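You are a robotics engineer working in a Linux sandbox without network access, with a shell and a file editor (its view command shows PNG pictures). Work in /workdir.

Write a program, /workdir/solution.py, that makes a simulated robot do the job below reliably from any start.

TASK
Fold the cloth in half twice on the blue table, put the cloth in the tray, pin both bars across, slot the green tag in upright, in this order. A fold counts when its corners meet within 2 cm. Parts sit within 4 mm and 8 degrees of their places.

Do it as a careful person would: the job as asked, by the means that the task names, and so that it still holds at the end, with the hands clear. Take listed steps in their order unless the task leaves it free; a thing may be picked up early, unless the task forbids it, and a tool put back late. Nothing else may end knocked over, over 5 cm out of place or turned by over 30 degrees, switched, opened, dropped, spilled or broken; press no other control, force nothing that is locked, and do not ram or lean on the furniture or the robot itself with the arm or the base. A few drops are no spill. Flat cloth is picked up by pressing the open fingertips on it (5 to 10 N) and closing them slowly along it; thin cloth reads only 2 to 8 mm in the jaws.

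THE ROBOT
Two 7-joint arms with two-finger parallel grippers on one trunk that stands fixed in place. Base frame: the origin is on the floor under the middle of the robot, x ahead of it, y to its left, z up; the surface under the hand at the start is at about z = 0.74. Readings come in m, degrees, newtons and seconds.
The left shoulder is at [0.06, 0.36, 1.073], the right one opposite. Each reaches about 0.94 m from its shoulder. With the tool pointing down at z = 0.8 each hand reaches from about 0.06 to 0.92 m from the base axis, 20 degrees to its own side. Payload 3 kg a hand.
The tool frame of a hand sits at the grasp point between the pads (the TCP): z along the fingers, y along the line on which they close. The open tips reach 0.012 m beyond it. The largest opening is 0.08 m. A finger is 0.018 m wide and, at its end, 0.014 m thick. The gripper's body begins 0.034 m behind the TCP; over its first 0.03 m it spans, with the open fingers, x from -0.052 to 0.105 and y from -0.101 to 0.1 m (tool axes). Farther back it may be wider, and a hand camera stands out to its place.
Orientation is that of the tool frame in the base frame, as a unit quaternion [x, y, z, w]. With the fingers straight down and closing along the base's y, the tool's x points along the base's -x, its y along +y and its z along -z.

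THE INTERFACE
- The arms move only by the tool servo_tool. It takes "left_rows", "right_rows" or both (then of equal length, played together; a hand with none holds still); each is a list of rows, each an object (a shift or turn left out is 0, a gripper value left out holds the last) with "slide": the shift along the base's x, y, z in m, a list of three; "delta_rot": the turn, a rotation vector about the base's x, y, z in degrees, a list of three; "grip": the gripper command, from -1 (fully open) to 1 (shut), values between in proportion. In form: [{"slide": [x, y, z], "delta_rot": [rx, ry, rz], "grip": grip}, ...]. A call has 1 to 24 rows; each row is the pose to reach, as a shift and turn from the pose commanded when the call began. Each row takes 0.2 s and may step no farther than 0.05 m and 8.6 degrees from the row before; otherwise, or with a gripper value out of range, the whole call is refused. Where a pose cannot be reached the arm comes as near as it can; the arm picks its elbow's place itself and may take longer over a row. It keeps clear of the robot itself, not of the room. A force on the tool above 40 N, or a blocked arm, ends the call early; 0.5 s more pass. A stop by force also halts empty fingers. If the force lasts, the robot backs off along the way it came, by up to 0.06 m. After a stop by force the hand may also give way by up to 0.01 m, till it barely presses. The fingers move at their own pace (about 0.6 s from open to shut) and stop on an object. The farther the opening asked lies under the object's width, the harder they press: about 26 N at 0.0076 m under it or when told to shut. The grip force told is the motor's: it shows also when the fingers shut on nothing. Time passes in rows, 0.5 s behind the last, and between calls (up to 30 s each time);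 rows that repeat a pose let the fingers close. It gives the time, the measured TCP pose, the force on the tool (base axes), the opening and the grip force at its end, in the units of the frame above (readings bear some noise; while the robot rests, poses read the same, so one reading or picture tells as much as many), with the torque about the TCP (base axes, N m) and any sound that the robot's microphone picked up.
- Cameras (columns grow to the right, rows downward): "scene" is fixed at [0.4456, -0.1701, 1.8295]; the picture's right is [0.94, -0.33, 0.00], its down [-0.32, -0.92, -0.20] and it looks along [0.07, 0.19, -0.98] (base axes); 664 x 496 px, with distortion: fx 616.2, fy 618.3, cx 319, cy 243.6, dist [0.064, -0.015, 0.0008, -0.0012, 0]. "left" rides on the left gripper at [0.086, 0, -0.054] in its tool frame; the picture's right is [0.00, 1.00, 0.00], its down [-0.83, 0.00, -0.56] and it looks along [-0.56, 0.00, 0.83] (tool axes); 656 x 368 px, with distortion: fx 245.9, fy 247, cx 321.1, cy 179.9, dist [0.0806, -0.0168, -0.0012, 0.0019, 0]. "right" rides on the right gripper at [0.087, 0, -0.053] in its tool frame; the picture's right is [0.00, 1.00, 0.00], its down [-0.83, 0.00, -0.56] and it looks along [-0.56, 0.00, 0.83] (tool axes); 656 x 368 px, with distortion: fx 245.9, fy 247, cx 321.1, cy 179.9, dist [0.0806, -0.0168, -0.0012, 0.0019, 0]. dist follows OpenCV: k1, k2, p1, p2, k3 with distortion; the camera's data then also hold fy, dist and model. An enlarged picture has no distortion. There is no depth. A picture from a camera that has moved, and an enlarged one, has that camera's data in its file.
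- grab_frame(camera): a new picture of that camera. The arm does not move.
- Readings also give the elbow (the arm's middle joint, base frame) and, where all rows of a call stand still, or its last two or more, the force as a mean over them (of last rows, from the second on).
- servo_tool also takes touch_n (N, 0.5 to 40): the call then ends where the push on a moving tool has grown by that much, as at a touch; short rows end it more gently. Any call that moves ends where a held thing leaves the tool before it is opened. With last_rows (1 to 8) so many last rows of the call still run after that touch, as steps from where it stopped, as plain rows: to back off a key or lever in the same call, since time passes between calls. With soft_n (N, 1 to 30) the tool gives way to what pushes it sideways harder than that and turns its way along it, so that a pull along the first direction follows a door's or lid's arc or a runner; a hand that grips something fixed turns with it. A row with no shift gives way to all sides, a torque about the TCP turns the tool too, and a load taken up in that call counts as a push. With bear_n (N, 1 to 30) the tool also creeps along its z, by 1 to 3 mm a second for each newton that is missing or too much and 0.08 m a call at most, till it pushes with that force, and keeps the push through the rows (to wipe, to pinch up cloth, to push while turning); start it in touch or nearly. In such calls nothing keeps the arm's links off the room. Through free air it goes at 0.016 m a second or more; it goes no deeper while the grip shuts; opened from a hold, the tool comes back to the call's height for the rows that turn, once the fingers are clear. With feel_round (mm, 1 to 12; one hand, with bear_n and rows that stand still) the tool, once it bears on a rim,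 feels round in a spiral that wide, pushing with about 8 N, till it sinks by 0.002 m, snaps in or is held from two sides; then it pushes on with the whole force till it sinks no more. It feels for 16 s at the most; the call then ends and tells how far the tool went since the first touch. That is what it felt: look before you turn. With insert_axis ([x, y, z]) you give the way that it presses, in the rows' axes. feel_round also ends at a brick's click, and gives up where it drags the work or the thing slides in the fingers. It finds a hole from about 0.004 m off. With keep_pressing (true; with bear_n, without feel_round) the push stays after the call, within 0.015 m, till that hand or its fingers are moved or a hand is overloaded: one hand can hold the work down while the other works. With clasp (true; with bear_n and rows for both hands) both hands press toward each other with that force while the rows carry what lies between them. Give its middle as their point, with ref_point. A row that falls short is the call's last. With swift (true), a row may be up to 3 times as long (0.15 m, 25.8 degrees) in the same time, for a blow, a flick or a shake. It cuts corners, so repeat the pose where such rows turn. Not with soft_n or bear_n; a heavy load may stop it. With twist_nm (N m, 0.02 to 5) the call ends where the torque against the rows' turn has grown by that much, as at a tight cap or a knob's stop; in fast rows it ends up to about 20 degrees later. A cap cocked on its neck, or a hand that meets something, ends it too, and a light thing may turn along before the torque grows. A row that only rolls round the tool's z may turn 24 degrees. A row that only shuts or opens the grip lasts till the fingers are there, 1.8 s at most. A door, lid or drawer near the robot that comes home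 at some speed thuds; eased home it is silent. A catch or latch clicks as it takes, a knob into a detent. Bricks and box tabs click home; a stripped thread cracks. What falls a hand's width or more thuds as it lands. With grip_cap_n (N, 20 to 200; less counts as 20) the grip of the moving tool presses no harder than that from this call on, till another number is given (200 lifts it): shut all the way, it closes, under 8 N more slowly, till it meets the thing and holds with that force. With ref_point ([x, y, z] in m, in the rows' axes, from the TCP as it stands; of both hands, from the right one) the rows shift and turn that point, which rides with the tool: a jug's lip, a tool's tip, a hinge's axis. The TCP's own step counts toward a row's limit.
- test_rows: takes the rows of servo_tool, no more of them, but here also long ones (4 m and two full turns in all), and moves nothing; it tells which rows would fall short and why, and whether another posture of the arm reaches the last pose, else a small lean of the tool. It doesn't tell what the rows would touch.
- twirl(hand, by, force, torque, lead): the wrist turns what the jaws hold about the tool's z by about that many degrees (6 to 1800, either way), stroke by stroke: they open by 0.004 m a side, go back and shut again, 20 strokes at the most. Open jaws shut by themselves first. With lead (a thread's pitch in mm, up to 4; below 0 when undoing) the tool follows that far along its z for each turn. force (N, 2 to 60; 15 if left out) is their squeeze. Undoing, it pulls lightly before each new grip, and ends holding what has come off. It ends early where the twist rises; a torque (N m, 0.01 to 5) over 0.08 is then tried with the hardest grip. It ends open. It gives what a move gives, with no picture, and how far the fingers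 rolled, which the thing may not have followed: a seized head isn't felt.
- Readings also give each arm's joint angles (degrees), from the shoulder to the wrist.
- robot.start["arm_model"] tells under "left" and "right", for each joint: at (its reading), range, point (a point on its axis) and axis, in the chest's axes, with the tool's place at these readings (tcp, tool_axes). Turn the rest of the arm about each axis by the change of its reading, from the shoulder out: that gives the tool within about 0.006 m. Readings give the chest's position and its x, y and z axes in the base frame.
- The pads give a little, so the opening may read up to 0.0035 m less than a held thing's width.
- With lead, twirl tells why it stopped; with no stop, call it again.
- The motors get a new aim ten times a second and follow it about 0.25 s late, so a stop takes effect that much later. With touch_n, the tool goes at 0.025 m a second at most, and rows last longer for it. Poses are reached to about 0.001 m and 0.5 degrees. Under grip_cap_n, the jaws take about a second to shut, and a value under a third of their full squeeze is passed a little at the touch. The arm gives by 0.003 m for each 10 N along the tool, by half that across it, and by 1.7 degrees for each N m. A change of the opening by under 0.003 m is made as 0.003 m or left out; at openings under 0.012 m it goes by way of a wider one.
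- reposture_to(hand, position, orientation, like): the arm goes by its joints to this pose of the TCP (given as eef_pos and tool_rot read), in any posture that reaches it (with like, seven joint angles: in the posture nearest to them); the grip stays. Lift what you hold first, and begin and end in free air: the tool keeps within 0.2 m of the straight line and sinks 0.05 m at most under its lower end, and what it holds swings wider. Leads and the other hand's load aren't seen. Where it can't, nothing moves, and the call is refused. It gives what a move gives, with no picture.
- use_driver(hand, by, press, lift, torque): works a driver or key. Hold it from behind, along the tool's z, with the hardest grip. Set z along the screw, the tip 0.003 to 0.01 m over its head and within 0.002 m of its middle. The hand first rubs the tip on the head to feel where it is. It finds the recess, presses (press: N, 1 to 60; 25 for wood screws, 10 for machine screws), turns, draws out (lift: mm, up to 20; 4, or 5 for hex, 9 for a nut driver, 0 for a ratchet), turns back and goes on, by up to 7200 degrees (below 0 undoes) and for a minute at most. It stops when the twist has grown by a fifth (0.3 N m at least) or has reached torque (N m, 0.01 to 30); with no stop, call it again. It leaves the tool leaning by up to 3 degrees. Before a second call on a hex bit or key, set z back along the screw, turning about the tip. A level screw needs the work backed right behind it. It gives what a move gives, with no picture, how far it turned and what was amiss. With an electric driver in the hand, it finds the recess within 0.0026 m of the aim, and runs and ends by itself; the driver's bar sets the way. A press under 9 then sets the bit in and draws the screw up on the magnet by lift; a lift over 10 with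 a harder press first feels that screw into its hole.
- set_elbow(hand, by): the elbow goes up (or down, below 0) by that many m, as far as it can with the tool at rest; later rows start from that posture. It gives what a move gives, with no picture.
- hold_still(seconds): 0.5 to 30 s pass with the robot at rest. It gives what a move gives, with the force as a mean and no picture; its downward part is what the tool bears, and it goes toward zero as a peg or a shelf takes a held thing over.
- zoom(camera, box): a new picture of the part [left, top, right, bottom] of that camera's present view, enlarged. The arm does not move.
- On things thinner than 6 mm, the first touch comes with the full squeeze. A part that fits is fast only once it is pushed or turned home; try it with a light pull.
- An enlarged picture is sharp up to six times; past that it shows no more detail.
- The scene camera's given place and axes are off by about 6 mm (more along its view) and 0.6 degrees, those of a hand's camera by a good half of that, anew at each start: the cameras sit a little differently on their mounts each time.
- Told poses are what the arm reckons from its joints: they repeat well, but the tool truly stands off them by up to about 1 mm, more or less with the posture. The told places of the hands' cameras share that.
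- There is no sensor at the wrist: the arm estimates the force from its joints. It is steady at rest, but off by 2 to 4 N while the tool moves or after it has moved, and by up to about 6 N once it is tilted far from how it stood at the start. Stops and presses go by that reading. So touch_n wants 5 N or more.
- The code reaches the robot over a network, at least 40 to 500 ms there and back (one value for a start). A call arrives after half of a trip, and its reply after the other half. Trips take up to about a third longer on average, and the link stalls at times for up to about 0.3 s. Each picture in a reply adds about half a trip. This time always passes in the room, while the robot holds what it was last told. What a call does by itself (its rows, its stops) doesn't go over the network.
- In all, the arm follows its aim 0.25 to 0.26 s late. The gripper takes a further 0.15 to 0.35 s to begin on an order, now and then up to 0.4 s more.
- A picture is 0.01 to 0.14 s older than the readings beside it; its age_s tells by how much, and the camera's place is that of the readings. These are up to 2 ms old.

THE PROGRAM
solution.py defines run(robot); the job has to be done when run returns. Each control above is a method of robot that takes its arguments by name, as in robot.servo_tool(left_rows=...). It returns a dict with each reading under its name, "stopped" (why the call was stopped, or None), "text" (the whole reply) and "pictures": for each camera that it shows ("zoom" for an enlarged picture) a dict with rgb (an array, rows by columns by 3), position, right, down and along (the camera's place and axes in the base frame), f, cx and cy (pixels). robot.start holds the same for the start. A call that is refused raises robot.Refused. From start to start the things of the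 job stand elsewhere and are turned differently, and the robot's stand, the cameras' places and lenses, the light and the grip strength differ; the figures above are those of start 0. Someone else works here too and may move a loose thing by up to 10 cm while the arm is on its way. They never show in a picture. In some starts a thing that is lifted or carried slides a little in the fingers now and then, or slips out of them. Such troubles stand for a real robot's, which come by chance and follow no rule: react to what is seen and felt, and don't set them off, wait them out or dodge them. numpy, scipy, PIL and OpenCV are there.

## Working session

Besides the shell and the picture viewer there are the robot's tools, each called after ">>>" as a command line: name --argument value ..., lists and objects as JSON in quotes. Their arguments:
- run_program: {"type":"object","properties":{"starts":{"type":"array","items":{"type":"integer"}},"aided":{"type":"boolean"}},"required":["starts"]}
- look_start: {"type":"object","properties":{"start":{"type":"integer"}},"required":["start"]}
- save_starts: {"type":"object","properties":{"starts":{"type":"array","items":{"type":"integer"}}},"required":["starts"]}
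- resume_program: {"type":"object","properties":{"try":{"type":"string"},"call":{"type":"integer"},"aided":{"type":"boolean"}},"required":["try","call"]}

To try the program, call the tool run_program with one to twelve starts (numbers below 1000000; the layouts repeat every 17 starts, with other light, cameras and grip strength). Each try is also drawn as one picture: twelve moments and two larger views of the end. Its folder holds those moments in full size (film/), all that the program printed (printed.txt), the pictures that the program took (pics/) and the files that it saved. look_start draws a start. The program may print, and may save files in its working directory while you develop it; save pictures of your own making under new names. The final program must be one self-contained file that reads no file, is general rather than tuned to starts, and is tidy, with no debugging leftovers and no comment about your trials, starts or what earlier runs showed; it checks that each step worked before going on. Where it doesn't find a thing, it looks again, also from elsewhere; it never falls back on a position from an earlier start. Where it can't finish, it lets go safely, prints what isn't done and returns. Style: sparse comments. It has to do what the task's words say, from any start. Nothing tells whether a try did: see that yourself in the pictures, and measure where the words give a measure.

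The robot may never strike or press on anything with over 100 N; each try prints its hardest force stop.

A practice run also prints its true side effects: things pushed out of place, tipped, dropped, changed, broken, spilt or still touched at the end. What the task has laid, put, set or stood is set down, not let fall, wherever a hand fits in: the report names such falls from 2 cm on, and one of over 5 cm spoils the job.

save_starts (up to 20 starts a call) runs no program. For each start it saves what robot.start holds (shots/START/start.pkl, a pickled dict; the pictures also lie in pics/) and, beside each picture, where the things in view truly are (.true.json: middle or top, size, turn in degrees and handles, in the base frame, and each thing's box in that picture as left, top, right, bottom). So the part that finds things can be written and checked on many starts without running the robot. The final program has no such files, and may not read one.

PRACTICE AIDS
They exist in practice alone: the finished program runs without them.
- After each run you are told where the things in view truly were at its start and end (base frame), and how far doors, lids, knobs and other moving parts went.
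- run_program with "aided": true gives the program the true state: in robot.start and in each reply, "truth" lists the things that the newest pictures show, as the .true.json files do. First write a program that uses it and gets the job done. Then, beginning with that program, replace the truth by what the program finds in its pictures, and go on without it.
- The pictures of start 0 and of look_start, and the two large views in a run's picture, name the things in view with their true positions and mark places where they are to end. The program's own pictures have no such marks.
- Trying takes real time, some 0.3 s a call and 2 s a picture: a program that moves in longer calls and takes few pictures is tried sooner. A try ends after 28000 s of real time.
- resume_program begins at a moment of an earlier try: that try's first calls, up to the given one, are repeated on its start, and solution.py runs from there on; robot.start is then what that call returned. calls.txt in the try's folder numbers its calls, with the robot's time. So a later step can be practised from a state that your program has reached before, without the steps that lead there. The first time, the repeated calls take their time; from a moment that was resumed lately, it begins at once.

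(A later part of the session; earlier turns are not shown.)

```bash
cd /workdir && wc -l src/*.py && cat src/e_job.py
```

```text
  146 src/a_base.py
  148 src/b_see.py
  273 src/c_find.py
  168 src/d_arms.py
   80 src/dbg.py
  776 src/e_job.py
   14 src/f_run.py
 1605 total


class Job:
    def __init__(self, robot):
        self.arms = Arms(robot)
        self.corner = self.cloth = self.tray = self.tag = self.rod = self.leg = self.back_tip = self.hem = None
        self.bars = []
        self.offset = ROD_GRIP
        self.to_do = ["fold the cloth twice", "put it in the tray", "pin both bars", "slot the green tag"]

    def spot(self, x, y, z):
        """A place measured from the table's near right corner."""
        return level(self.corner + vec(x, y, 0), z)

    def attempt(self, step, *hands, tries=4):
        """Repeats a step till it works; after a mishap the hands let go and draw back."""
        for _ in range(tries):
            try:
                return step()
            except Mishap as mishap:
                trouble = mishap
                note("MISHAP", step.__name__, mishap)  # dbg
                self.arms.let_go(*hands)
                for hand in hands:
                    self.arms.settle(hand)
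        raise GiveUp(trouble)

    # Finding things

    def overviews(self, middle):
        """Wide views of the table: the scene camera's first, then the hands'."""
        arms = self.arms
        arms.home(*HANDS)
        yield arms.view("scene")
        for hand, yaw, offset in (("right", 0, -0.1), ("left", 0, 0.15), ("right", 50, 0), ("left", -50, 0)):
            view = arms.look(hand, level(middle + offset * Y, TABLE), yaw, 10, 0.48)
            arms.home(hand)
            yield view

    def survey(self):
        middle = vec(0.6, 0, TABLE)
        for view in self.overviews(middle):
            self.cloth = self.cloth or find_cloth(view, middle - 0.1 * Y, 0.25)
            self.tray = self.tray or find_tray(view, middle + 0.2 * Y, 0.25)
            green = find_green(view, level(middle + 0.15 * X, TAG_TOP), 0.25)
            self.tag = self.tag if green is None else (green.mean(0), 90)
            if self.cloth and self.tray and self.tag:
                return
        raise GiveUp("the cloth, the tray and the green tag were not all found")

    def calibrate(self, hand):
        """Corrects the hand's camera by three views of the open cloth; gives the last, widest one."""
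        arms, side = self.arms, SIDE[hand]
        for _ in range(3):
            middle = self.cloth[0]
            end = middle + side * 0.1 * Y
            views = [arms.look(hand, end, -160 * side, 0, 0.27), arms.look(hand, end, -90 * side, 10, 0.19),
                     arms.look(hand, middle - 0.02 * X, 0, 8, 0.42)]
            self.cloth = find_cloth(views[-1], middle, 0.12) or self.cloth
            mount = find_mount(views, *self.cloth)
            note("mount", hand, mount is not None and (np.degrees(mount[:3]), mount[3:] * 1000))  # dbg
            if mount is not None:
                arms.mount[hand] = mount
                return views[-1]
        raise GiveUp(f"the {hand} camera could not be checked on the cloth")

    def locate_corner(self, view):
        for yaw, distance in ((0, 0.36), (40, 0.46), (-30, 0.5)):
            self.corner = find_table(view)
            if self.corner is not None:
                return
            view = self.arms.look("right", self.cloth[0] - vec(0.1, 0.15, 0), yaw, 5, distance)
        raise GiveUp("the table's corner is not to be seen")

    def prepare(self):
        self.survey()
        self.calibrate("left")
        self.arms.home("left")
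        view = self.calibrate("right")
        self.locate_corner(view)
        self.bars = find_bars(view, self.spot(0.38, 0.2, TABLE), 0.2)
        check(self, "survey")  # dbg

    def locate_tray(self, hand):
        for yaw, distance in ((90, 0.33), (90, 0.42), (30, 0.45)):
            for _ in range(2):
                guess = self.tray[0]
                found = find_tray(self.arms.look(hand, guess, -SIDE[hand] * yaw, 5, distance), guess, 0.13)
                if not found:
                    break
                self.tray = found
                check(self, "tray")  # dbg
                if np.linalg.norm(found[0] - guess) < 0.03:
                    return
        raise GiveUp("the tray is not to be seen")

    def locate_bar(self, guess, yaw=0):
        """The nearest loose bar's middle and heading, whether its holes face up, and any other one in sight."""
        views = [(guess, yaw, 0.28), (guess, yaw, 0.42), (guess, 60, 0.36),
                 (self.spot(0.25, 0.2, TABLE), 0, 0.45), (self.spot(0.25, 0.5, TABLE), 50, 0.45)]
        doubted = False
        for target, yaw, distance in views:
            for _ in range(3):
                view = self.arms.look("right", target, yaw, 5, distance, width=0.08)
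                loose = [bar for bar in find_bars(view, target, 0.2) if gap_to(bar[0], self.tray, TRAY) > 0]
                if not loose:
                    break
                nearest, *others = sorted(loose, key=lambda bar: bar[0][0])
                self.bars = others or [bar for bar in self.bars if gap_to(bar[0], nearest, BAR) > 0.01]
                if np.linalg.norm(nearest[0] - target) < 0.05 and distance < 0.3:
                    bar = refine_bar(view, *nearest)
                    if bar or doubted:
                        check(self, "bar", *(bar or nearest))  # dbg
                        return *(bar or nearest), bool(bar), others
                    note("MISHAP no holes")  # dbg
                    doubted, yaw = True, 45 - yaw
                target, distance = nearest[0], 0.28
        raise GiveUp("a bar is not to be seen")

    def locate_rod(self):
        """Finds the bar that lies under the cloth by its bare end; False if that shows no hole."""
        middle, course = self.rod
        self.arms.home("left")
        for yaw, distance in ((course, 0.28), (course, 0.36), (course + 40, 0.3)):
            found = find_rod(self.arms.look("right", middle, yaw, 5, distance, width=0.08), middle, course)
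            if found:
                self.rod = found
                check(self, "bar", *found)  # dbg
                return True
        return False

    def locate_tag(self, hand, guess):
        """The green tag's place and heading, and whether it stands upright."""
        wide = [(self.spot(0.25, y, TAG_TOP), 0.4) for y in (0.3, 0.5)]
        for target, distance in [(guess, 0.2), (guess, 0.32), *wide]:
            for _ in range(3):
                view = self.arms.look(hand, level(target, TAG_TOP), 0, -5, distance, width=0.08)
                green = find_green(view, level(target, TAG_TOP), 0.25)
                if green is None:
                    break
                place = green.mean(0)
                if distance < 0.3 and np.linalg.norm((place - target)[:2]) < 0.03:
                    fallen = find_fallen_tag(view, place)
                    if fallen:
                        # Only a tag that lies flat keeps its outline when seen from elsewhere.
                        again = find_fallen_tag(self.arms.look(hand, fallen[0], -50 * SIDE[hand], -5, 0.25), place)
                        fallen = fallen if again and np.linalg.norm(again[0] - fallen[0]) < 0.012 else None
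                    found = fallen or find_tag(view, place)
                    note("REL tag", found, bool(fallen), [(t["centre"], t["yaw"], t["tilt"]) for t in truths("green tag")])  # dbg
                    if found:
                        return *found, not fallen
                target, distance = place, 0.2
        raise GiveUp("the green tag is not to be seen")

    def cloth_ends(self, width):
        """Brings each hand over its end of the cloth, which may be rucked up; gives the middles of those ends."""
        arms = self.arms
        for length in CLOTH[1] * vec(1, 0.9, 0.75, 0.75, 0.6):
            middle, yaw = self.cloth
            along = heading(yaw + 90)
            for hand in HANDS:
                arms.rise(hand, 0.85)
            arms.move({hand: (level(middle + SIDE[hand] * 0.15 * along, 0.86), opposed(hand, yaw + 90, 5))
                       for hand in HANDS}, width=0.08, rest=1)
            views = {hand: arms.view(hand) for hand in HANDS}
            ends = {hand: find_cloth_end(views[hand], middle + SIDE[hand] * length / 2 * along,
                                         SIDE[hand] * along, width) for hand in HANDS}
            check(self, "ends", ends)  # dbg
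            if all(end is not None for end in ends.values()):
                self.cloth = (ends["left"] + ends["right"]) / 2, bearing(ends["left"] - ends["right"]) - 90
                return ends
            arms.home("left")
            self.cloth = find_cloth(arms.look("right", middle, 0, 8, 0.42), middle, 0.15, width) or self.cloth
        raise GiveUp("the cloth does not lie as it should")

    # Handling the bars

    def choose_grip(self, middle, course, others, offsets):
        """How far short of a bar's middle the hand can reach it and has room, if anywhere."""
        along, across = heading(course), heading(course + 90)
        tags = self.tag[0] - TAG[0] / 2 * Y + np.outer([0, 0.06], X)
        for offset in offsets:
            point = level(middle - offset * along, BAR_GRIP)
            tips = point + np.outer([-0.023, 0.023], across)
            room = [gap_to(tags, (point - 0.027 * along, course), (0.19, 0.23)),
                    gap_to(tips, self.tray, TRAY), *(gap_to(tips, bar, BAR) for bar in others)]
            if np.min(room) > 0.008 and stretch("right", point, facing(course, BAR_PITCH)) < STRETCH:
                return offset
        return None

    def way_out(self, middle, course):
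        """How far a bar has to go back along itself to be clear of the tags."""
        tip = middle + BAR[0] / 2 * heading(course) - self.tag[0]
        return min(0.24, max(tip[1] + 0.095, 0) / max(heading(course)[1], 0.5)) * (tip[0] > -0.09)

    def draw_bar(self, middle, course):
        """Slides a bar that cannot be gripped into the open, with both fingertips pressed on its end."""
        arms, along = self.arms, heading(course)
        point = level(middle - 0.095 * along, TABLE + BAR_HEIGHT)
        position, turn = leaning("right", point + 0.012 * Z, facing(wrap(course - 90, 180)), point, along, 26)
        back = -max(self.way_out(middle, course), 0.06) * along
        nearer = -max(np.linalg.norm((point + back - SHOULDER["right"])[:2]) - 0.74, 0) * X
        self.bars.insert(0, (middle + back + nearer, course))
        arms.go("right", position + 0.08 * Z, turn, width=0.02)
        arms.go("right", position + 0.015 * Z, step=0.02)
        arms.go("right", position - 0.003 * Z, step=0.003, touch_n=6)
        arms.grip(["right"], [None] * 4, bear_n=6)
        arms.trace(["right"], [back, back + nearer], 0.008, bear_n=6)
        arms.rise("right", 0.88)

    def close_on_bar(self, point, turn, width, thickness=BAR[1]):
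        arms = self.arms
        arms.rise("right", point[2] + 0.07)
        arms.go("right", point + 0.07 * Z, turn, width=width)
        arms.go("right", point + 0.025 * Z, step=0.015)
        if not arms.lower("right", point):
            raise Mishap("the fingers met something above the bar")
        arms.grip(["right"], [0], grip_cap_n=200)
        if abs(arms.width("right") - thickness) > 0.004:
            raise Mishap("the bar was missed")

    def tip_bar(self, middle, course):
        """Rights a bar that lies on its side: the jaws centre it, then a fingertip draws its top edge over."""
        arms, across = self.arms, heading(course + 90)
        across *= np.copysign(1, (self.spot(0.2, 0.2, TABLE) - middle) @ across)
        self.bars.insert(0, (middle, course))
        self.close_on_bar(level(middle, BAR_GRIP), facing(course), 0.04, BAR_HEIGHT)
        arms.grip(["right"], [0.04, 0.04])
        arms.trace(["right"], [0.026 * Z, 0.026 * Z - 0.0155 * across], 0.005)
        arms.shift(["right"], -0.012 * Z, step=0.003, touch_n=5)
        arms.trace(["right"], [0.02 * across], 0.0015, bear_n=4)

    def bar_slide(self):
        """How far the held bar lies ahead of its place in the right hand, judged by its near hole."""
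        position, turn = self.arms.pose("right")
        frame = turn * facing(0, BAR_PITCH).inv()
        expected = position + frame.apply(vec(self.offset - HOLE, 0, TABLE + BAR_HEIGHT - BAR_GRIP))
        hole = find_hole(self.arms.view("right", fingers=False), expected, frame.apply(X), frame.apply(Y))
        note("in hand", None if hole is None else frame.inv().apply(hole - expected) * 1000)  # dbg
        check(self, "held", "right")  # dbg
        return np.inf if hole is None else (hole - expected) @ frame.apply(X)

    def set_bar_down(self, middle, course):
        """Carries the held bar low over the table, and lays it with its middle at the given place."""
        arms = self.arms
        position, turn = arms.pose("right")
        point = level(middle - self.offset * heading(course), BAR_GRIP)
        self.bars.insert(0, (level(middle, TABLE + BAR_HEIGHT), course))
        turn = spin(Z, course - yaw_of(turn)) * turn
        arms.go("right", self.spot(0.16, 0.2, max(position[2], 0.86)), turn, step=0.03)
        arms.settle("right", 12)
        arms.go("right", level(point, position[2]), step=0.03)
        arms.go("right", point + 0.03 * Z, step=0.02)
        arms.lower("right", point)
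        arms.grip(["right"], [0.04])
        arms.trace(["right"], [0.025 * Z, 0.06 * heading(course) + 0.105 * Z], 0.025)

    def take_bar(self):
        """Lifts a loose bar by its near end and brings it round the tags into the open.

        Gives the slide that the camera reads for a bar that has not slid.
        """
        arms = self.arms
        for _ in range(6):
            guess = min((bar[0] for bar in self.bars), key=lambda at: at[0], default=self.spot(0.38, 0.2, TABLE))
            middle, course, flat, others = self.locate_bar(guess)
            course = 65 + wrap(course - 65, 180)
            self.offset = self.choose_grip(middle, course, others, (ROD_GRIP, 0.1) if flat else (0,))
            note("grip", self.offset, others)  # dbg
            if self.offset is None:
                self.draw_bar(middle, course)
            elif not flat:
                self.tip_bar(middle, course)
            else:
                break
        else:
            raise GiveUp("a bar lies where it cannot be gripped")
        self.bars.insert(0, (middle, course))
        point = level(middle - self.offset * heading(course), BAR_GRIP)
        self.close_on_bar(point, facing(course, BAR_PITCH), 0.033)
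        slide = self.bar_slide()
        if abs(slide) > 0.008:
            raise Mishap("the bar was moved")
        try:
            arms.shift(["right"], 0.04 * Z, step=0.01)
            arms.trace(["right"], [-self.way_out(middle, course) * heading(course),
                                   self.spot(0.16, 0.11, BAR_GRIP) - point], 0.025)
        except Mishap:
            self.bars[0] = level(arms.place("right") + middle - point, middle[2]), course
< truncated lines 299-484 >
..._bar(point, turn, 0.04)
        if abs(self.bar_slide()) > 0.008:
            raise Mishap("the rod was moved")

    def stroke_fold(self):
        """Strokes the fold back along the rod, lest the upper layer creep out over the lower one when lifted."""
        arms, (middle, course) = self.arms, self.rod
        along = heading(course)
        start = level(middle + ((self.cloth[0] - middle) @ along - 0.028) * along, TABLE + 0.035)
        arms.home("left")
        arms.go("right", level(start, 0.88), facing(course, BAR_PITCH), width=0)
        arms.settle("right")
        arms.go("right", start + 0.025 * Z, step=0.02)
        arms.trace(["right"], [-0.025 * Z, -0.025 * Z - 0.039 * along], 0.004)
        arms.rise("right", 0.84)
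        strip(self, "dragged")  # dbg

    def lift_strip(self):
        """Lifts the rod with the strip hanging over it."""
        arms = self.arms
        self.drape_over_rod()
        try:
            self.stroke_fold()
            self.grip_rod()
            arms.go("right", level(arms.place("right"), HANG), step=0.012)
        except Mishap:
            arms.let_go("right")
            self.check_rod()
            raise

    def present_rod(self):
        """Brings the cloth on the rod over the bare table, where the left hand takes the rod's tip."""
        position, turn = self.arms.pose("right")
        self.arms.swing(["right"], position, self.spot(0.09, 0.13, position[2]), 90 - yaw_of(turn), pace=5)
        self.arms.settle("right", 12)
        say(self, "turned")  # dbg
        self.attempt(self.clamp)

    def hang_on_rod(self):
        self.attempt(self.lay_out_rod, "right", tries=6)
        self.attempt(self.lift_strip, *HANDS)
        self.arms.swing(["right"], np.zeros(3), 0.12 * X, 0)
        self.arms.settle("right", 12)

    def trail(self, length, floor, depth):
        """Lands a hanging leg and drags it, sinking by that depth, till its hem lies flat."""
        ahead = self.rod_axes()[1]
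        touch = (floor + length - self.arms.place("right")[2]) * Z
        self.arms.trace(HANDS, touch + np.array([0.009 * Z, 0.04 * ahead - 0.58 * depth * Z, 0.07 * ahead - depth * Z]))

    def lay_front_leg(self, floor):
        arms, (along, ahead) = self.arms, self.rod_axes()
        self.trail(self.leg, floor, 0.019 if self.leg > 0.186 else 0.015)
        say(self, "drag")  # dbg
        for pull in (0.012, 0.03, 0.045):
            arms.trace(HANDS, [pull * ahead, (pull - 0.033) * ahead], 0.01)
            near = level(self.leg_tip(0, 0), floor + 0.001)
            hem = find_hem(arms.zoom("left", near), near, along)
            if hem is not None:
                self.hem = hem + HEM_CREEP * ahead
                return
        raise GiveUp("the hem is not seen where it was laid")

    def lay_back_leg(self, floor):
        """Lands the back leg behind the front one's hem, and trails it nearly up to there."""
        arms, length, hem = self.arms, LEGS - self.leg, self.hem.mean(0)
        position, (along, ahead) = arms.place("right"), self.rod_axes()
        say(self, "hover")  # dbg
        start = ((hem - position) @ ahead - 0.023) * ahead + (floor + length + 0.012 - position[2]) * Z
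        side = np.clip((hem - position) @ along - self.back_tip - 0.003, -0.022, 0.02) * along
        note("REL hem", ((self.hem - position) @ np.array([ahead, along]).T * 1000).round().tolist(), "side", round(side @ along * 1000))  # dbg
        arms.trace(HANDS, [start, start + side], 0.01)
        self.trail(length, floor, 0.026)
        say(self, "trailed")  # dbg

    def lay(self, floor, room=np.inf):
        """Lays the hanging cloth down folded; leaning the fold forward draws the upper hem onto the lower one.

        Where the rod has no room to go that far, it draws the hem from higher up and comes back.
        """
        arms, ahead = self.arms, self.rod_axes()[1]
        self.lay_front_leg(floor)
        self.lay_back_leg(floor)
        position = arms.place("right")
        taut = self.hem.mean(0) @ ahead + 1.5 * (0.2655 - self.leg)
        short = max(taut - room, 0)
        stations = [(position @ ahead, 0.08), (taut - 0.008 + 0.2 * short, 0.08), (min(taut - 0.008, room), 0.08),
                    (taut - short, 0.068)]
        arms.trace(HANDS, [max(x - position @ ahead, 0) * ahead + (TABLE + z - position[2]) * Z for x, z in stations])
        note("REL short", round(short * 1000))  # dbg
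        arms.shift(HANDS, -0.014 * Z, step=0.005, touch_n=8)
        say(self, "laid")  # dbg
        self.unclamp()

    def check_corners(self):
        """The left hand looks down on the corners; gives how far apart they lie."""
        along, ahead = self.rod_axes()
        view = self.arms.look("left", self.hem[0] + 0.015 * ahead, bearing(-along), 0, 0.2, True)
        note("HEM", self.hem.tolist())  # dbg
        say(self, "free")  # dbg
        corners = find_corners(view, self.hem, along)
        if corners is None:
            return np.inf
        note("REL estimate", round(np.linalg.norm(corners[:, None] - corners, axis=2).max() * 1000, 1))  # dbg
        return np.linalg.norm(corners[:, None] - corners, axis=2).max()

    def fold_crosswise(self):
        """Lays the cloth down from the rod, again if its corners do not meet."""
        arms = self.arms
        for slack in SLACKS:
            self.present_rod()
            arms.swing(HANDS, np.zeros(3), np.clip(0.44 - arms.place("right")[0], -0.04, 0) * X, 0)
            self.lay(TABLE)
            arms.shift(["right"], vec(0.016, 0, -0.025), step=0.012)
            if self.check_corners() < MEET + slack - 0.001:
                return
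            arms.home("left")
            self.attempt(self.take_up, "right")
        raise GiveUp("the cloth's corners do not meet")

    def take_up(self):
        """Lifts the folded cloth with the rod short of the fold, so that the front leg hangs longer."""
        arms = self.arms
        if not arms.holds("right"):
            if not self.locate_rod():
                raise GiveUp("the bar under the cloth is not to be seen")
            self.grip_rod()
        position, (along, ahead) = arms.place("right"), self.rod_axes()
        position = level(position + ((self.hem.mean(0) - position) @ ahead + 0.131) * ahead, TABLE + 0.03)
        self.rod = level(position + self.offset * along, TABLE + BAR_HEIGHT), bearing(along)
        arms.go("right", position, step=0.006)
        self.lift_rod(HANG)

    def lift_rod(self, height):
        """Lifts the rod on a curve back over the corners, which then have least way to slide."""
        arms, (along, ahead) = self.arms, self.rod_axes()
        overhang = (self.hem.mean(0) - arms.place("right")) @ along - EDGE + 0.005
        arms.shift(["right"], np.clip(overhang, -0.02, 0.03) * along, step=0.006)
        say(self, "pushed")  # dbg
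        rise = (height - arms.place("right")[2]) * Z
        curve = (0.12, 0), (0.4, 0.05), (0.72, 0.11), (1, 0.13)
        arms.trace(["right"], [share * rise - back * ahead for share, back in curve])

    def lay_in_tray(self):
        arms = self.arms
        for _ in range(3):
            middle, yaw = self.tray
            goal = level(middle + spin(Z, yaw).apply(vec(-0.112, 0.065 - EDGE, 0)), HANG + 0.02)
            arms.swing(HANDS, arms.place("right"), goal, yaw + 90 - yaw_of(arms.turn("right")))
            seen = find_tray(arms.view("left"), middle, 0.13)
            note("REL tray now", seen and (seen[0] - middle) * 1000)  # dbg
            if not seen or np.linalg.norm(seen[0] - middle) < 0.01:
                break
            self.tray = seen
        self.lay(TABLE + 0.004, middle @ self.rod_axes()[1] + PINS[1] - 0.02)
        note("REL rod in tray", np.round((arms.place("right") - middle) * 1000))  # dbg

    def stow(self):
        """Moves the folded cloth into the tray, again if the corners do not meet there, and draws the rod out."""
        arms = self.arms
        arms.home("left")
        self.attempt(self.take_up, "right")
        self.locate_tray("left")
        for slack in SLACKS:
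            self.present_rod()
            self.lay_in_tray()
            if self.check_corners() < MEET + slack - 0.001:
                break
            arms.home("left")
            self.lift_rod(HANG + 0.02)
        else:
            raise GiveUp("the cloth's corners do not meet in the tray")
        arms.shift(["right"], -0.19 * self.rod_axes()[0], step=0.012)
        if self.check_corners() > MEET + 0.006:
            raise GiveUp("the fold came apart as the bar was drawn out")
        arms.home("left")

    # Pinning and tagging

    def push_home(self, hand, seat, loose, play):
        """Lowers the held part into its seat; if it lands on a rim, it is tried all round, first along `loose`."""
        arms, height = self.arms, self.arms.place(hand)[2]
        for i, j in sorted(product(range(-2, 3), range(-1, 2)), key=lambda hop: hop[0] ** 2 + 1.5 * hop[1] ** 2):
            point = seat + 0.003 * (i * loose + j * np.cross(Z, loose))
            arms.rise(hand, height)
            arms.go(hand, level(point, height), rest=1)
            arms.lower(hand, point - 0.002 * Z, 0.003, 6)
            note("seat", (arms.place(hand) - seat) * 1000)  # dbg
            if arms.place(hand)[2] < seat[2] + play:
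                return point
        return None

    def pin_bar(self, pins):
        """Sets a loose bar on the pair of pins that stands this far from the tray's middle."""
        arms = self.arms
        still = self.take_bar()
        self.locate_tray("left")
        arms.home("left")
        middle, course = self.tray[0] + pins * heading(self.tray[1]), self.tray[1] + 90
        along, turn = heading(course), facing(course, BAR_PITCH)
        seat = level(middle - self.offset * along, BAR_GRIP + RIM - TABLE)
        arms.go("right", level(arms.place("right"), seat[2] + 0.045), turn)
        arms.go("right", seat + 0.045 * Z, rest=1)
        slide = self.bar_slide() - still
        if abs(slide) < 0.008:
            arms.go("right", seat - slide * along + 0.028 * Z, step=0.01)
            point = self.push_home("right", seat - slide * along, along, 0.004)
            if point is not None:
                arms.grip(["right"], [0.034, 0.034])
                middle = level(point + (self.offset + slide) * along, RIM)
                if is_pinned(arms.look("right", middle, course - 90, -10, 0.27, width=0.08), middle, course):
                    return
                self.close_on_bar(point, turn, 0.04)
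            arms.rise("right", seat[2] + 0.045)
        self.set_bar_down(self.spot(0.1, 0.21, TABLE), 90)
        raise Mishap("the bar did not go onto its pins")

    def pin_bars(self):
        with suppress(Mishap):
            self.set_bar_down(self.spot(0.1, 0.21, TABLE), 90)
        for pins in PINS:
            self.attempt(lambda: self.pin_bar(pins), "right", tries=7)

    def take_standing_tag(self, hand, top, course):
        """Lifts the tag by its faces; gives the hand's shift and turn over a pocket that faces the robot."""
        arms, yaw = self.arms, -90 * SIDE[hand]
        arms.go(hand, top + 0.05 * Z, facing(yaw + wrap(course - 90, 180)), width=0.03)
        arms.lower(hand, level(top, TAG_GRIP), force=6)
        arms.grip([hand], [0.012, 0])
        if not 0.001 < arms.width(hand) < 2 * TAG_THICKNESS:
            raise Mishap("the tag was missed")
        arms.shift([hand], 0.06 * Z, step=0.008)
        return np.zeros(3), facing(yaw)

    def take_fallen_tag(self, middle, course):
        """Slides the tag into the open, and there takes it by its edges with the hand leaning forward."""
        arms, clearing = self.arms, self.spot(0.15, 0.2, TABLE)
        for _ in range(4):
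            if np.linalg.norm(middle - clearing) < 0.05 and abs(course) < 30:
                break
            arms.go("right", middle + 0.1 * Z, facing(90), width=0)
            arms.go("right", middle + 0.03 * Z, step=0.02)
            arms.go("right", middle + 0.005 * Z, step=0.003, touch_n=5)
            arms.grip(["right"], [None] * 4, bear_n=6)
            arms.go("right", level(clearing, arms.place("right")[2]), step=0.006, bear_n=6)
            arms.go("right", arms.place("right"), facing(90 - np.clip(course, -90, 150)), bear_n=6)
            middle, course, _ = self.locate_tag("right", clearing)
        point = middle + 0.023 * heading(course)
        arms.go("right", point + 0.08 * Z, facing(course, 40), width=0.064)
        arms.go("right", point + 0.025 * Z, step=0.02)
        arms.go("right", point + 0.005 * Z, step=0.002, touch_n=5)
        arms.shift(["right"], 0.0015 * Z)
        arms.grip(["right"], [0.056, 0])
        if abs(arms.width("right") - TAG[0]) > 0.005:
            raise Mishap("the tag was missed")
        height = arms.place("right")[2] - TABLE - TAG_THICKNESS / 2
        arms.go("right", level(point, TAG_GRIP + 0.06), step=0.01)
        return -height * X, facing(0, -50)

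    def slot_tag(self):
        arms, stand = self.arms, self.tag[0]
        pocket = self.tray[0] + POCKET * heading(self.tray[1])
        hand = min(HANDS, key=lambda h: max(stretch(h, level(p, TAG_GRIP), facing(0)) for p in (stand, pocket)))
        arms.home(*HANDS)
        self.locate_tray(hand)
        square = spin(Z, self.tray[1])
        pocket = level(self.tray[0] + square.apply(POCKET * X), TAG_GRIP - 0.001)
        place, course, upright = self.locate_tag(hand, stand)
        self.tag = place, course
        if upright:
            shift, turn = self.take_standing_tag(hand, place, course)
        else:
            arms.home(hand)
            hand = "right"
            shift, turn = self.take_fallen_tag(place, course)
        seat, turn, position = pocket + square.apply(shift), square * turn, arms.place(hand)
        arms.go(hand, vec(seat[0] + 0.02, min(position[1], seat[1]), position[2]), turn, step=0.03)
        arms.go(hand, level(seat, position[2]), step=0.03)
        arms.go(hand, seat + 0.055 * Z, step=0.01, rest=2)
        check(self, "held", hand)  # dbg
        if self.push_home(hand, seat, square.apply(X), 0.025) is None:
            arms.rise(hand, position[2])
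            arms.go(hand, self.spot(0.15, 0.25, position[2]))
            raise Mishap("the tag did not go into its pocket")
        arms.grip([hand], [arms.width(hand) + 0.018] * 2)
        place, course, upright = self.locate_tag(hand, pocket)
        self.tag = place, course
        if not upright or np.linalg.norm((place - pocket)[:2]) > 0.007:
            raise Mishap("the tag does not stand in its pocket")

    def work(self):
        self.prepare()
        self.attempt(self.fold_lengthwise, *HANDS)
        self.hang_on_rod()
        self.fold_crosswise()
        self.to_do.pop(0)
        self.stow()
        self.to_do.pop(0)
        self.pin_bars()
        self.to_do.pop(0)
        self.attempt(self.slot_tag, *HANDS, tries=7)
        self.to_do.pop(0)
```

```bash
cd /workdir && sed -n 295,490p src/e_job.py
```

```text
    def check_cloth_held(self):
        if not all(0.001 < self.arms.width(hand) < 0.012 for hand in HANDS):
            raise Mishap("the cloth is not in both hands")

    def pinch_midline(self):
        """Gathers both ends of the midline; the jaws stand a little askew, as the cloth's corners do."""
        arms = self.arms
        ends, course = self.cloth_ends(CLOTH[0]), self.cloth[1] + 90
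        arms.move({hand: (level(ends[hand] - SIDE[hand] * 0.026 * heading(course), TABLE + 0.022),
                          opposed(hand, course - 12, 5)) for hand in HANDS}, step=0.025, width=0.044)
        for hand in HANDS:
            arms.shift([hand], -0.014 * Z, step=0.002, touch_n=5)
        arms.grip(HANDS, [0.044, 0.044, *np.linspace(0.044, 0, 9), 0, 0], bear_n=5, grip_cap_n=40)
        self.check_cloth_held()
        arms.move({hand: (arms.place(hand) + 0.045 * Z, opposed(hand, course, 5)) for hand in HANDS}, step=0.012)
        arms.shift(HANDS, 0.085 * Z, step=0.012)
        self.check_cloth_held()

    def pinch_fold(self, ends):
        """Takes the folded strip up again, sliding the fingers up to its fold; a hand that misses goes lower."""
        arms, yaw, empty = self.arms, self.cloth[1], HANDS
        across, along = heading(yaw), heading(yaw + 90)
        inset = 0.033 if np.linalg.norm(ends["left"] - ends["right"]) > 0.3 else 0.018
        for depth in (0.05, 0.0525, 0.054):
            arms.move({hand: (level(ends[hand] - 0.056 * across - SIDE[hand] * inset * along, TABLE + 0.067),
                              opposed(hand, yaw + 90, 5)) for hand in empty}, width=0.04)
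            arms.trace(empty, [-depth * Z, 0.01 * across - depth * Z], 0.01)
            if max(arms.place(hand)[2] for hand in empty) > TABLE + 0.022:
                raise Mishap("the fingers met something on the cloth")
            with suppress(Mishap):
                arms.grip(empty, [0.03, 0.02, 0.01, 0], grip_cap_n=40)
            empty = [hand for hand in HANDS if arms.width(hand) <= 0.001]
            if not empty:
                break
            note("MISHAP pinch", empty)  # dbg
            arms.grip(empty, [0.04])
        self.check_cloth_held()
        arms.trace(HANDS, [0.1 * t * across + 0.123 * (1 - (1 - t) ** 1.3) * Z for t in np.linspace(0.1, 1, 10)], 0.013)
        self.check_cloth_held()
        way = arms.place("left") - arms.place("right")
        slack = (CLOTH[1] - 2 * inset) * unit(way) - way
        if slack @ way > 0.002:
            arms.move({hand: (arms.place(hand) + SIDE[hand] * 0.45 * slack, arms.turn(hand)) for hand in HANDS},
                      step=0.01)

    def drape(self, middle, yaw):
        """Lays the cloth that hangs by its fold down as a strip, trailing the hems so that none curls."""
        arms, paths = self.arms, {}
        start = level(middle + 0.1 * heading(yaw), TABLE + 0.139)
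        arms.swing(HANDS, arms.between(), start, yaw + 90 - bearing(arms.place("left") - arms.between()), pace=3)
        chain = spin(Z, yaw).apply([(0, 0, -0.012), (-0.045, 0, -0.026), (-0.08, 0, -0.037), (-0.15, 0, -0.119)])
        for hand in HANDS:
            paths[hand] = [(*leaning(hand, point, opposed(hand, yaw + 90, 5), point), None)
                           for point in arms.place(hand) + walk(chain, 0.01)]
        self.cloth = middle, yaw
        arms.play(paths)
        arms.grip(HANDS, [0.04, 0.04])
        arms.shift(HANDS, 0.1 * Z, step=0.025)
        strip(self, "draped")  # dbg

    def fold_lengthwise(self):
        self.pinch_midline()
        self.drape(self.spot(0.23, 0.22, TABLE), 0)

    # The second fold

    def lay_out_rod(self):
        """Lays a bar across the table's near edge, to fold the strip over."""
        self.arms.home("left")
        self.take_bar()
        place = self.spot(*ROD_PLACE)
        self.set_bar_down(place, 0)
        self.arms.settle("right")
        middle, course, flat, _ = self.locate_bar(place - 0.02 * X)
        if not flat or np.linalg.norm(middle - place) > 0.015 or abs(wrap(course, 180)) > 3:
            self.bars.insert(0, (middle, course))
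            raise Mishap("the bar does not lie where it was put")
        self.rod = middle, wrap(course, 180)

    def check_rod(self):
        """If the rod no longer lies flat and square at the table's edge, the strip is taken off it for a new start."""
        if self.locate_rod() and abs(self.rod[1]) < 12 and np.linalg.norm(self.rod[0] - self.spot(*ROD_PLACE)) < 0.05:
            return
        note("MISHAP rod", self.rod)  # dbg
        self.attempt(self.clear_strip, *HANDS)
        self.bars.insert(0, self.rod)
        self.attempt(self.lay_out_rod, "right", tries=6)

    def clear_strip(self):
        self.pinch_fold(self.cloth_ends(CLOTH[0] / 2))
        self.drape(self.spot(0.245, 0.22, TABLE), 0)

    def drape_over_rod(self):
        """Lays the strip across the rod, a little off its middle, till it lies so."""
        aim, bias = vec(EDGE - ROD_GRIP - CLOTH[0] / 4, -ROD_LEAD, 0), vec(0.005, 0, 0)
        for again in range(5):
            ends = self.cloth_ends(CLOTH[0] / 2)
            middle, course = self.rod
            miss = spin(Z, -course).apply(self.cloth[0] - middle) - aim
            note("REL strip miss", np.round(miss[:2] * 1000, 1), "yaw", round(self.cloth[1] - course, 1))  # dbg
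            if abs(miss[0]) < 0.012 and abs(miss[1]) < 0.007 and abs(self.cloth[1] - course) < 4:
                return
            bias -= 0.5 * np.clip(miss, -0.01, 0.01) * (again > 0)
            self.pinch_fold(ends)
            self.drape(middle + spin(Z, course).apply(aim + bias), course)
            self.check_rod()
        raise GiveUp("the strip does not come to lie right over the bar")

    def rod_axes(self):
        """The way the held rod points, and the way that the cloth is laid down across it."""
        course = yaw_of(self.arms.turn("right"))
        return heading(course), heading(course - 90)

    def leg_tip(self, side, length):
        """Where a leg's corners hang, if it is that long and that far ahead of the rod."""
        along, ahead = self.rod_axes()
        return self.arms.place("right") + EDGE * along + side * ahead - length * Z

    def level_rod(self):
        """Tilts the right hand till the rod, which may have sagged in the fingers, is level."""
        arms, length = self.arms, self.offset + BAR[0] / 2
        position, (along, ahead) = arms.place("right"), self.rod_axes()
        tip = position + length * along + (TABLE - BAR_GRIP) * Z
        arms.grip(["left"], [0.06, 0.06])
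        arms.rise("left", position[2] + 0.03)
        arms.go("left", position + (SPAN + 0.17) * along + 0.04 * Z, facing(bearing(-along), BAR_PITCH))
        for _ in range(4):
            sag = find_sag(arms.look("left", tip - 0.09 * Z, bearing(-along), -30, 0.24), tip, ahead)
            note("REL sag", round(sag * 1000, 1))  # dbg
            check(self, "held", "right")  # dbg
            if abs(sag) < 0.004:
                return
            arms.go("right", position, spin(ahead, np.clip(np.degrees(sag / length), -2, 8)) * arms.turn("right"))
        raise Mishap("the rod does not come level")

    def measure_leg(self):
        """How far the front leg hangs below the hand, by a low view and one from above."""
        arms, usual = self.arms, self.leg_tip(0.019, 0.198)
        position, (along, _) = arms.place("right"), self.rod_axes()
        views = [arms.look("left", usual, bearing(-along), -30, 0.26, True)]
        say(self, "A")  # dbg
        arms.go("left", position + (SPAN + 0.11) * along + 0.03 * Z, facing(bearing(-along), BAR_PITCH))
        arms.go("left", position + SPAN * along + 0.03 * Z, rest=2)
        views.append(arms.zoom("left", usual))
        tips = [find_leg_tip(view, usual, along) for view in views]
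        slopes = [(tip - view.eye) @ along / (view.eye - tip)[2] for tip, view in zip(tips, views)]
        length = (position - usual)[2] + (tips[1] - tips[0]) @ along / (slopes[0] - slopes[1])
        note("REL leg", round(length * 1000, 1))  # dbg
        if not 0.15 < length < 0.25:
            raise Mishap("the cloth does not hang as it should")
        return length

    def clamp(self):
        """Levels the rod and measures the cloth on it; then the left hand grips the rod through the cloth."""
        arms = self.arms
        self.level_rod()
        self.leg = self.measure_leg()
        arms.shift(["left"], -0.026 * Z, step=0.013)
        arms.grip(["left"], [*np.repeat([0.048, 0.04, 0.035, 0.031, 0.028], 2), 0], grip_cap_n=40)
        if abs(arms.width("left") - BAR[1] - 0.003) > 0.005:
            raise Mishap("the left hand missed the rod")
        usual, along = self.leg_tip(-0.025, LEGS - self.leg), self.rod_axes()[0]
        self.back_tip = (find_leg_tip(arms.zoom("left", usual), usual, along) - arms.place("right")) @ along
        say(self, "C")  # dbg
        note("REL back", np.round(self.back_tip * 1000, 1))  # dbg

    def unclamp(self):
        arms, along = self.arms, self.rod_axes()[0]
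        arms.grip(["left"], [0.044])
        arms.trace(["left"], [0.014 * along + 0.02 * Z, 0.07 * along + 0.09 * Z], 0.025)

    def grip_rod(self):
        arms = self.arms
        middle, course = self.rod
        self.offset = ROD_GRIP
        point, turn = level(middle - ROD_GRIP * heading(course), BAR_GRIP), facing(course, BAR_PITCH)
        arms.home("left")
        arms.go("right", level(middle + 0.07 * heading(course), 0.92), turn, width=0.04)
        arms.settle("right")
        self.close_on_bar(point, turn, 0.04)
        if abs(self.bar_slide()) > 0.008:
            raise Mishap("the rod was moved")

    def stroke_fold(self):
        """Strokes the fold back along the rod, lest the upper layer creep out over the lower one when lifted."""
        arms, (middle, course) = self.arms, self.rod
        along = heading(course)
        start = level(middle + ((self.cloth[0] - middle) @ along - 0.028) * along, TABLE + 0.035)
        arms.home("left")
        arms.go("right", level(start, 0.88), facing(course, BAR_PITCH), width=0)
        arms.settle("right")
        arms.go("right", start + 0.025 * Z, step=0.02)
        arms.trace(["right"], [-0.025 * Z, -0.025 * Z - 0.039 * along], 0.004)
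        arms.rise("right", 0.84)
        strip(self, "dragged")  # dbg
```

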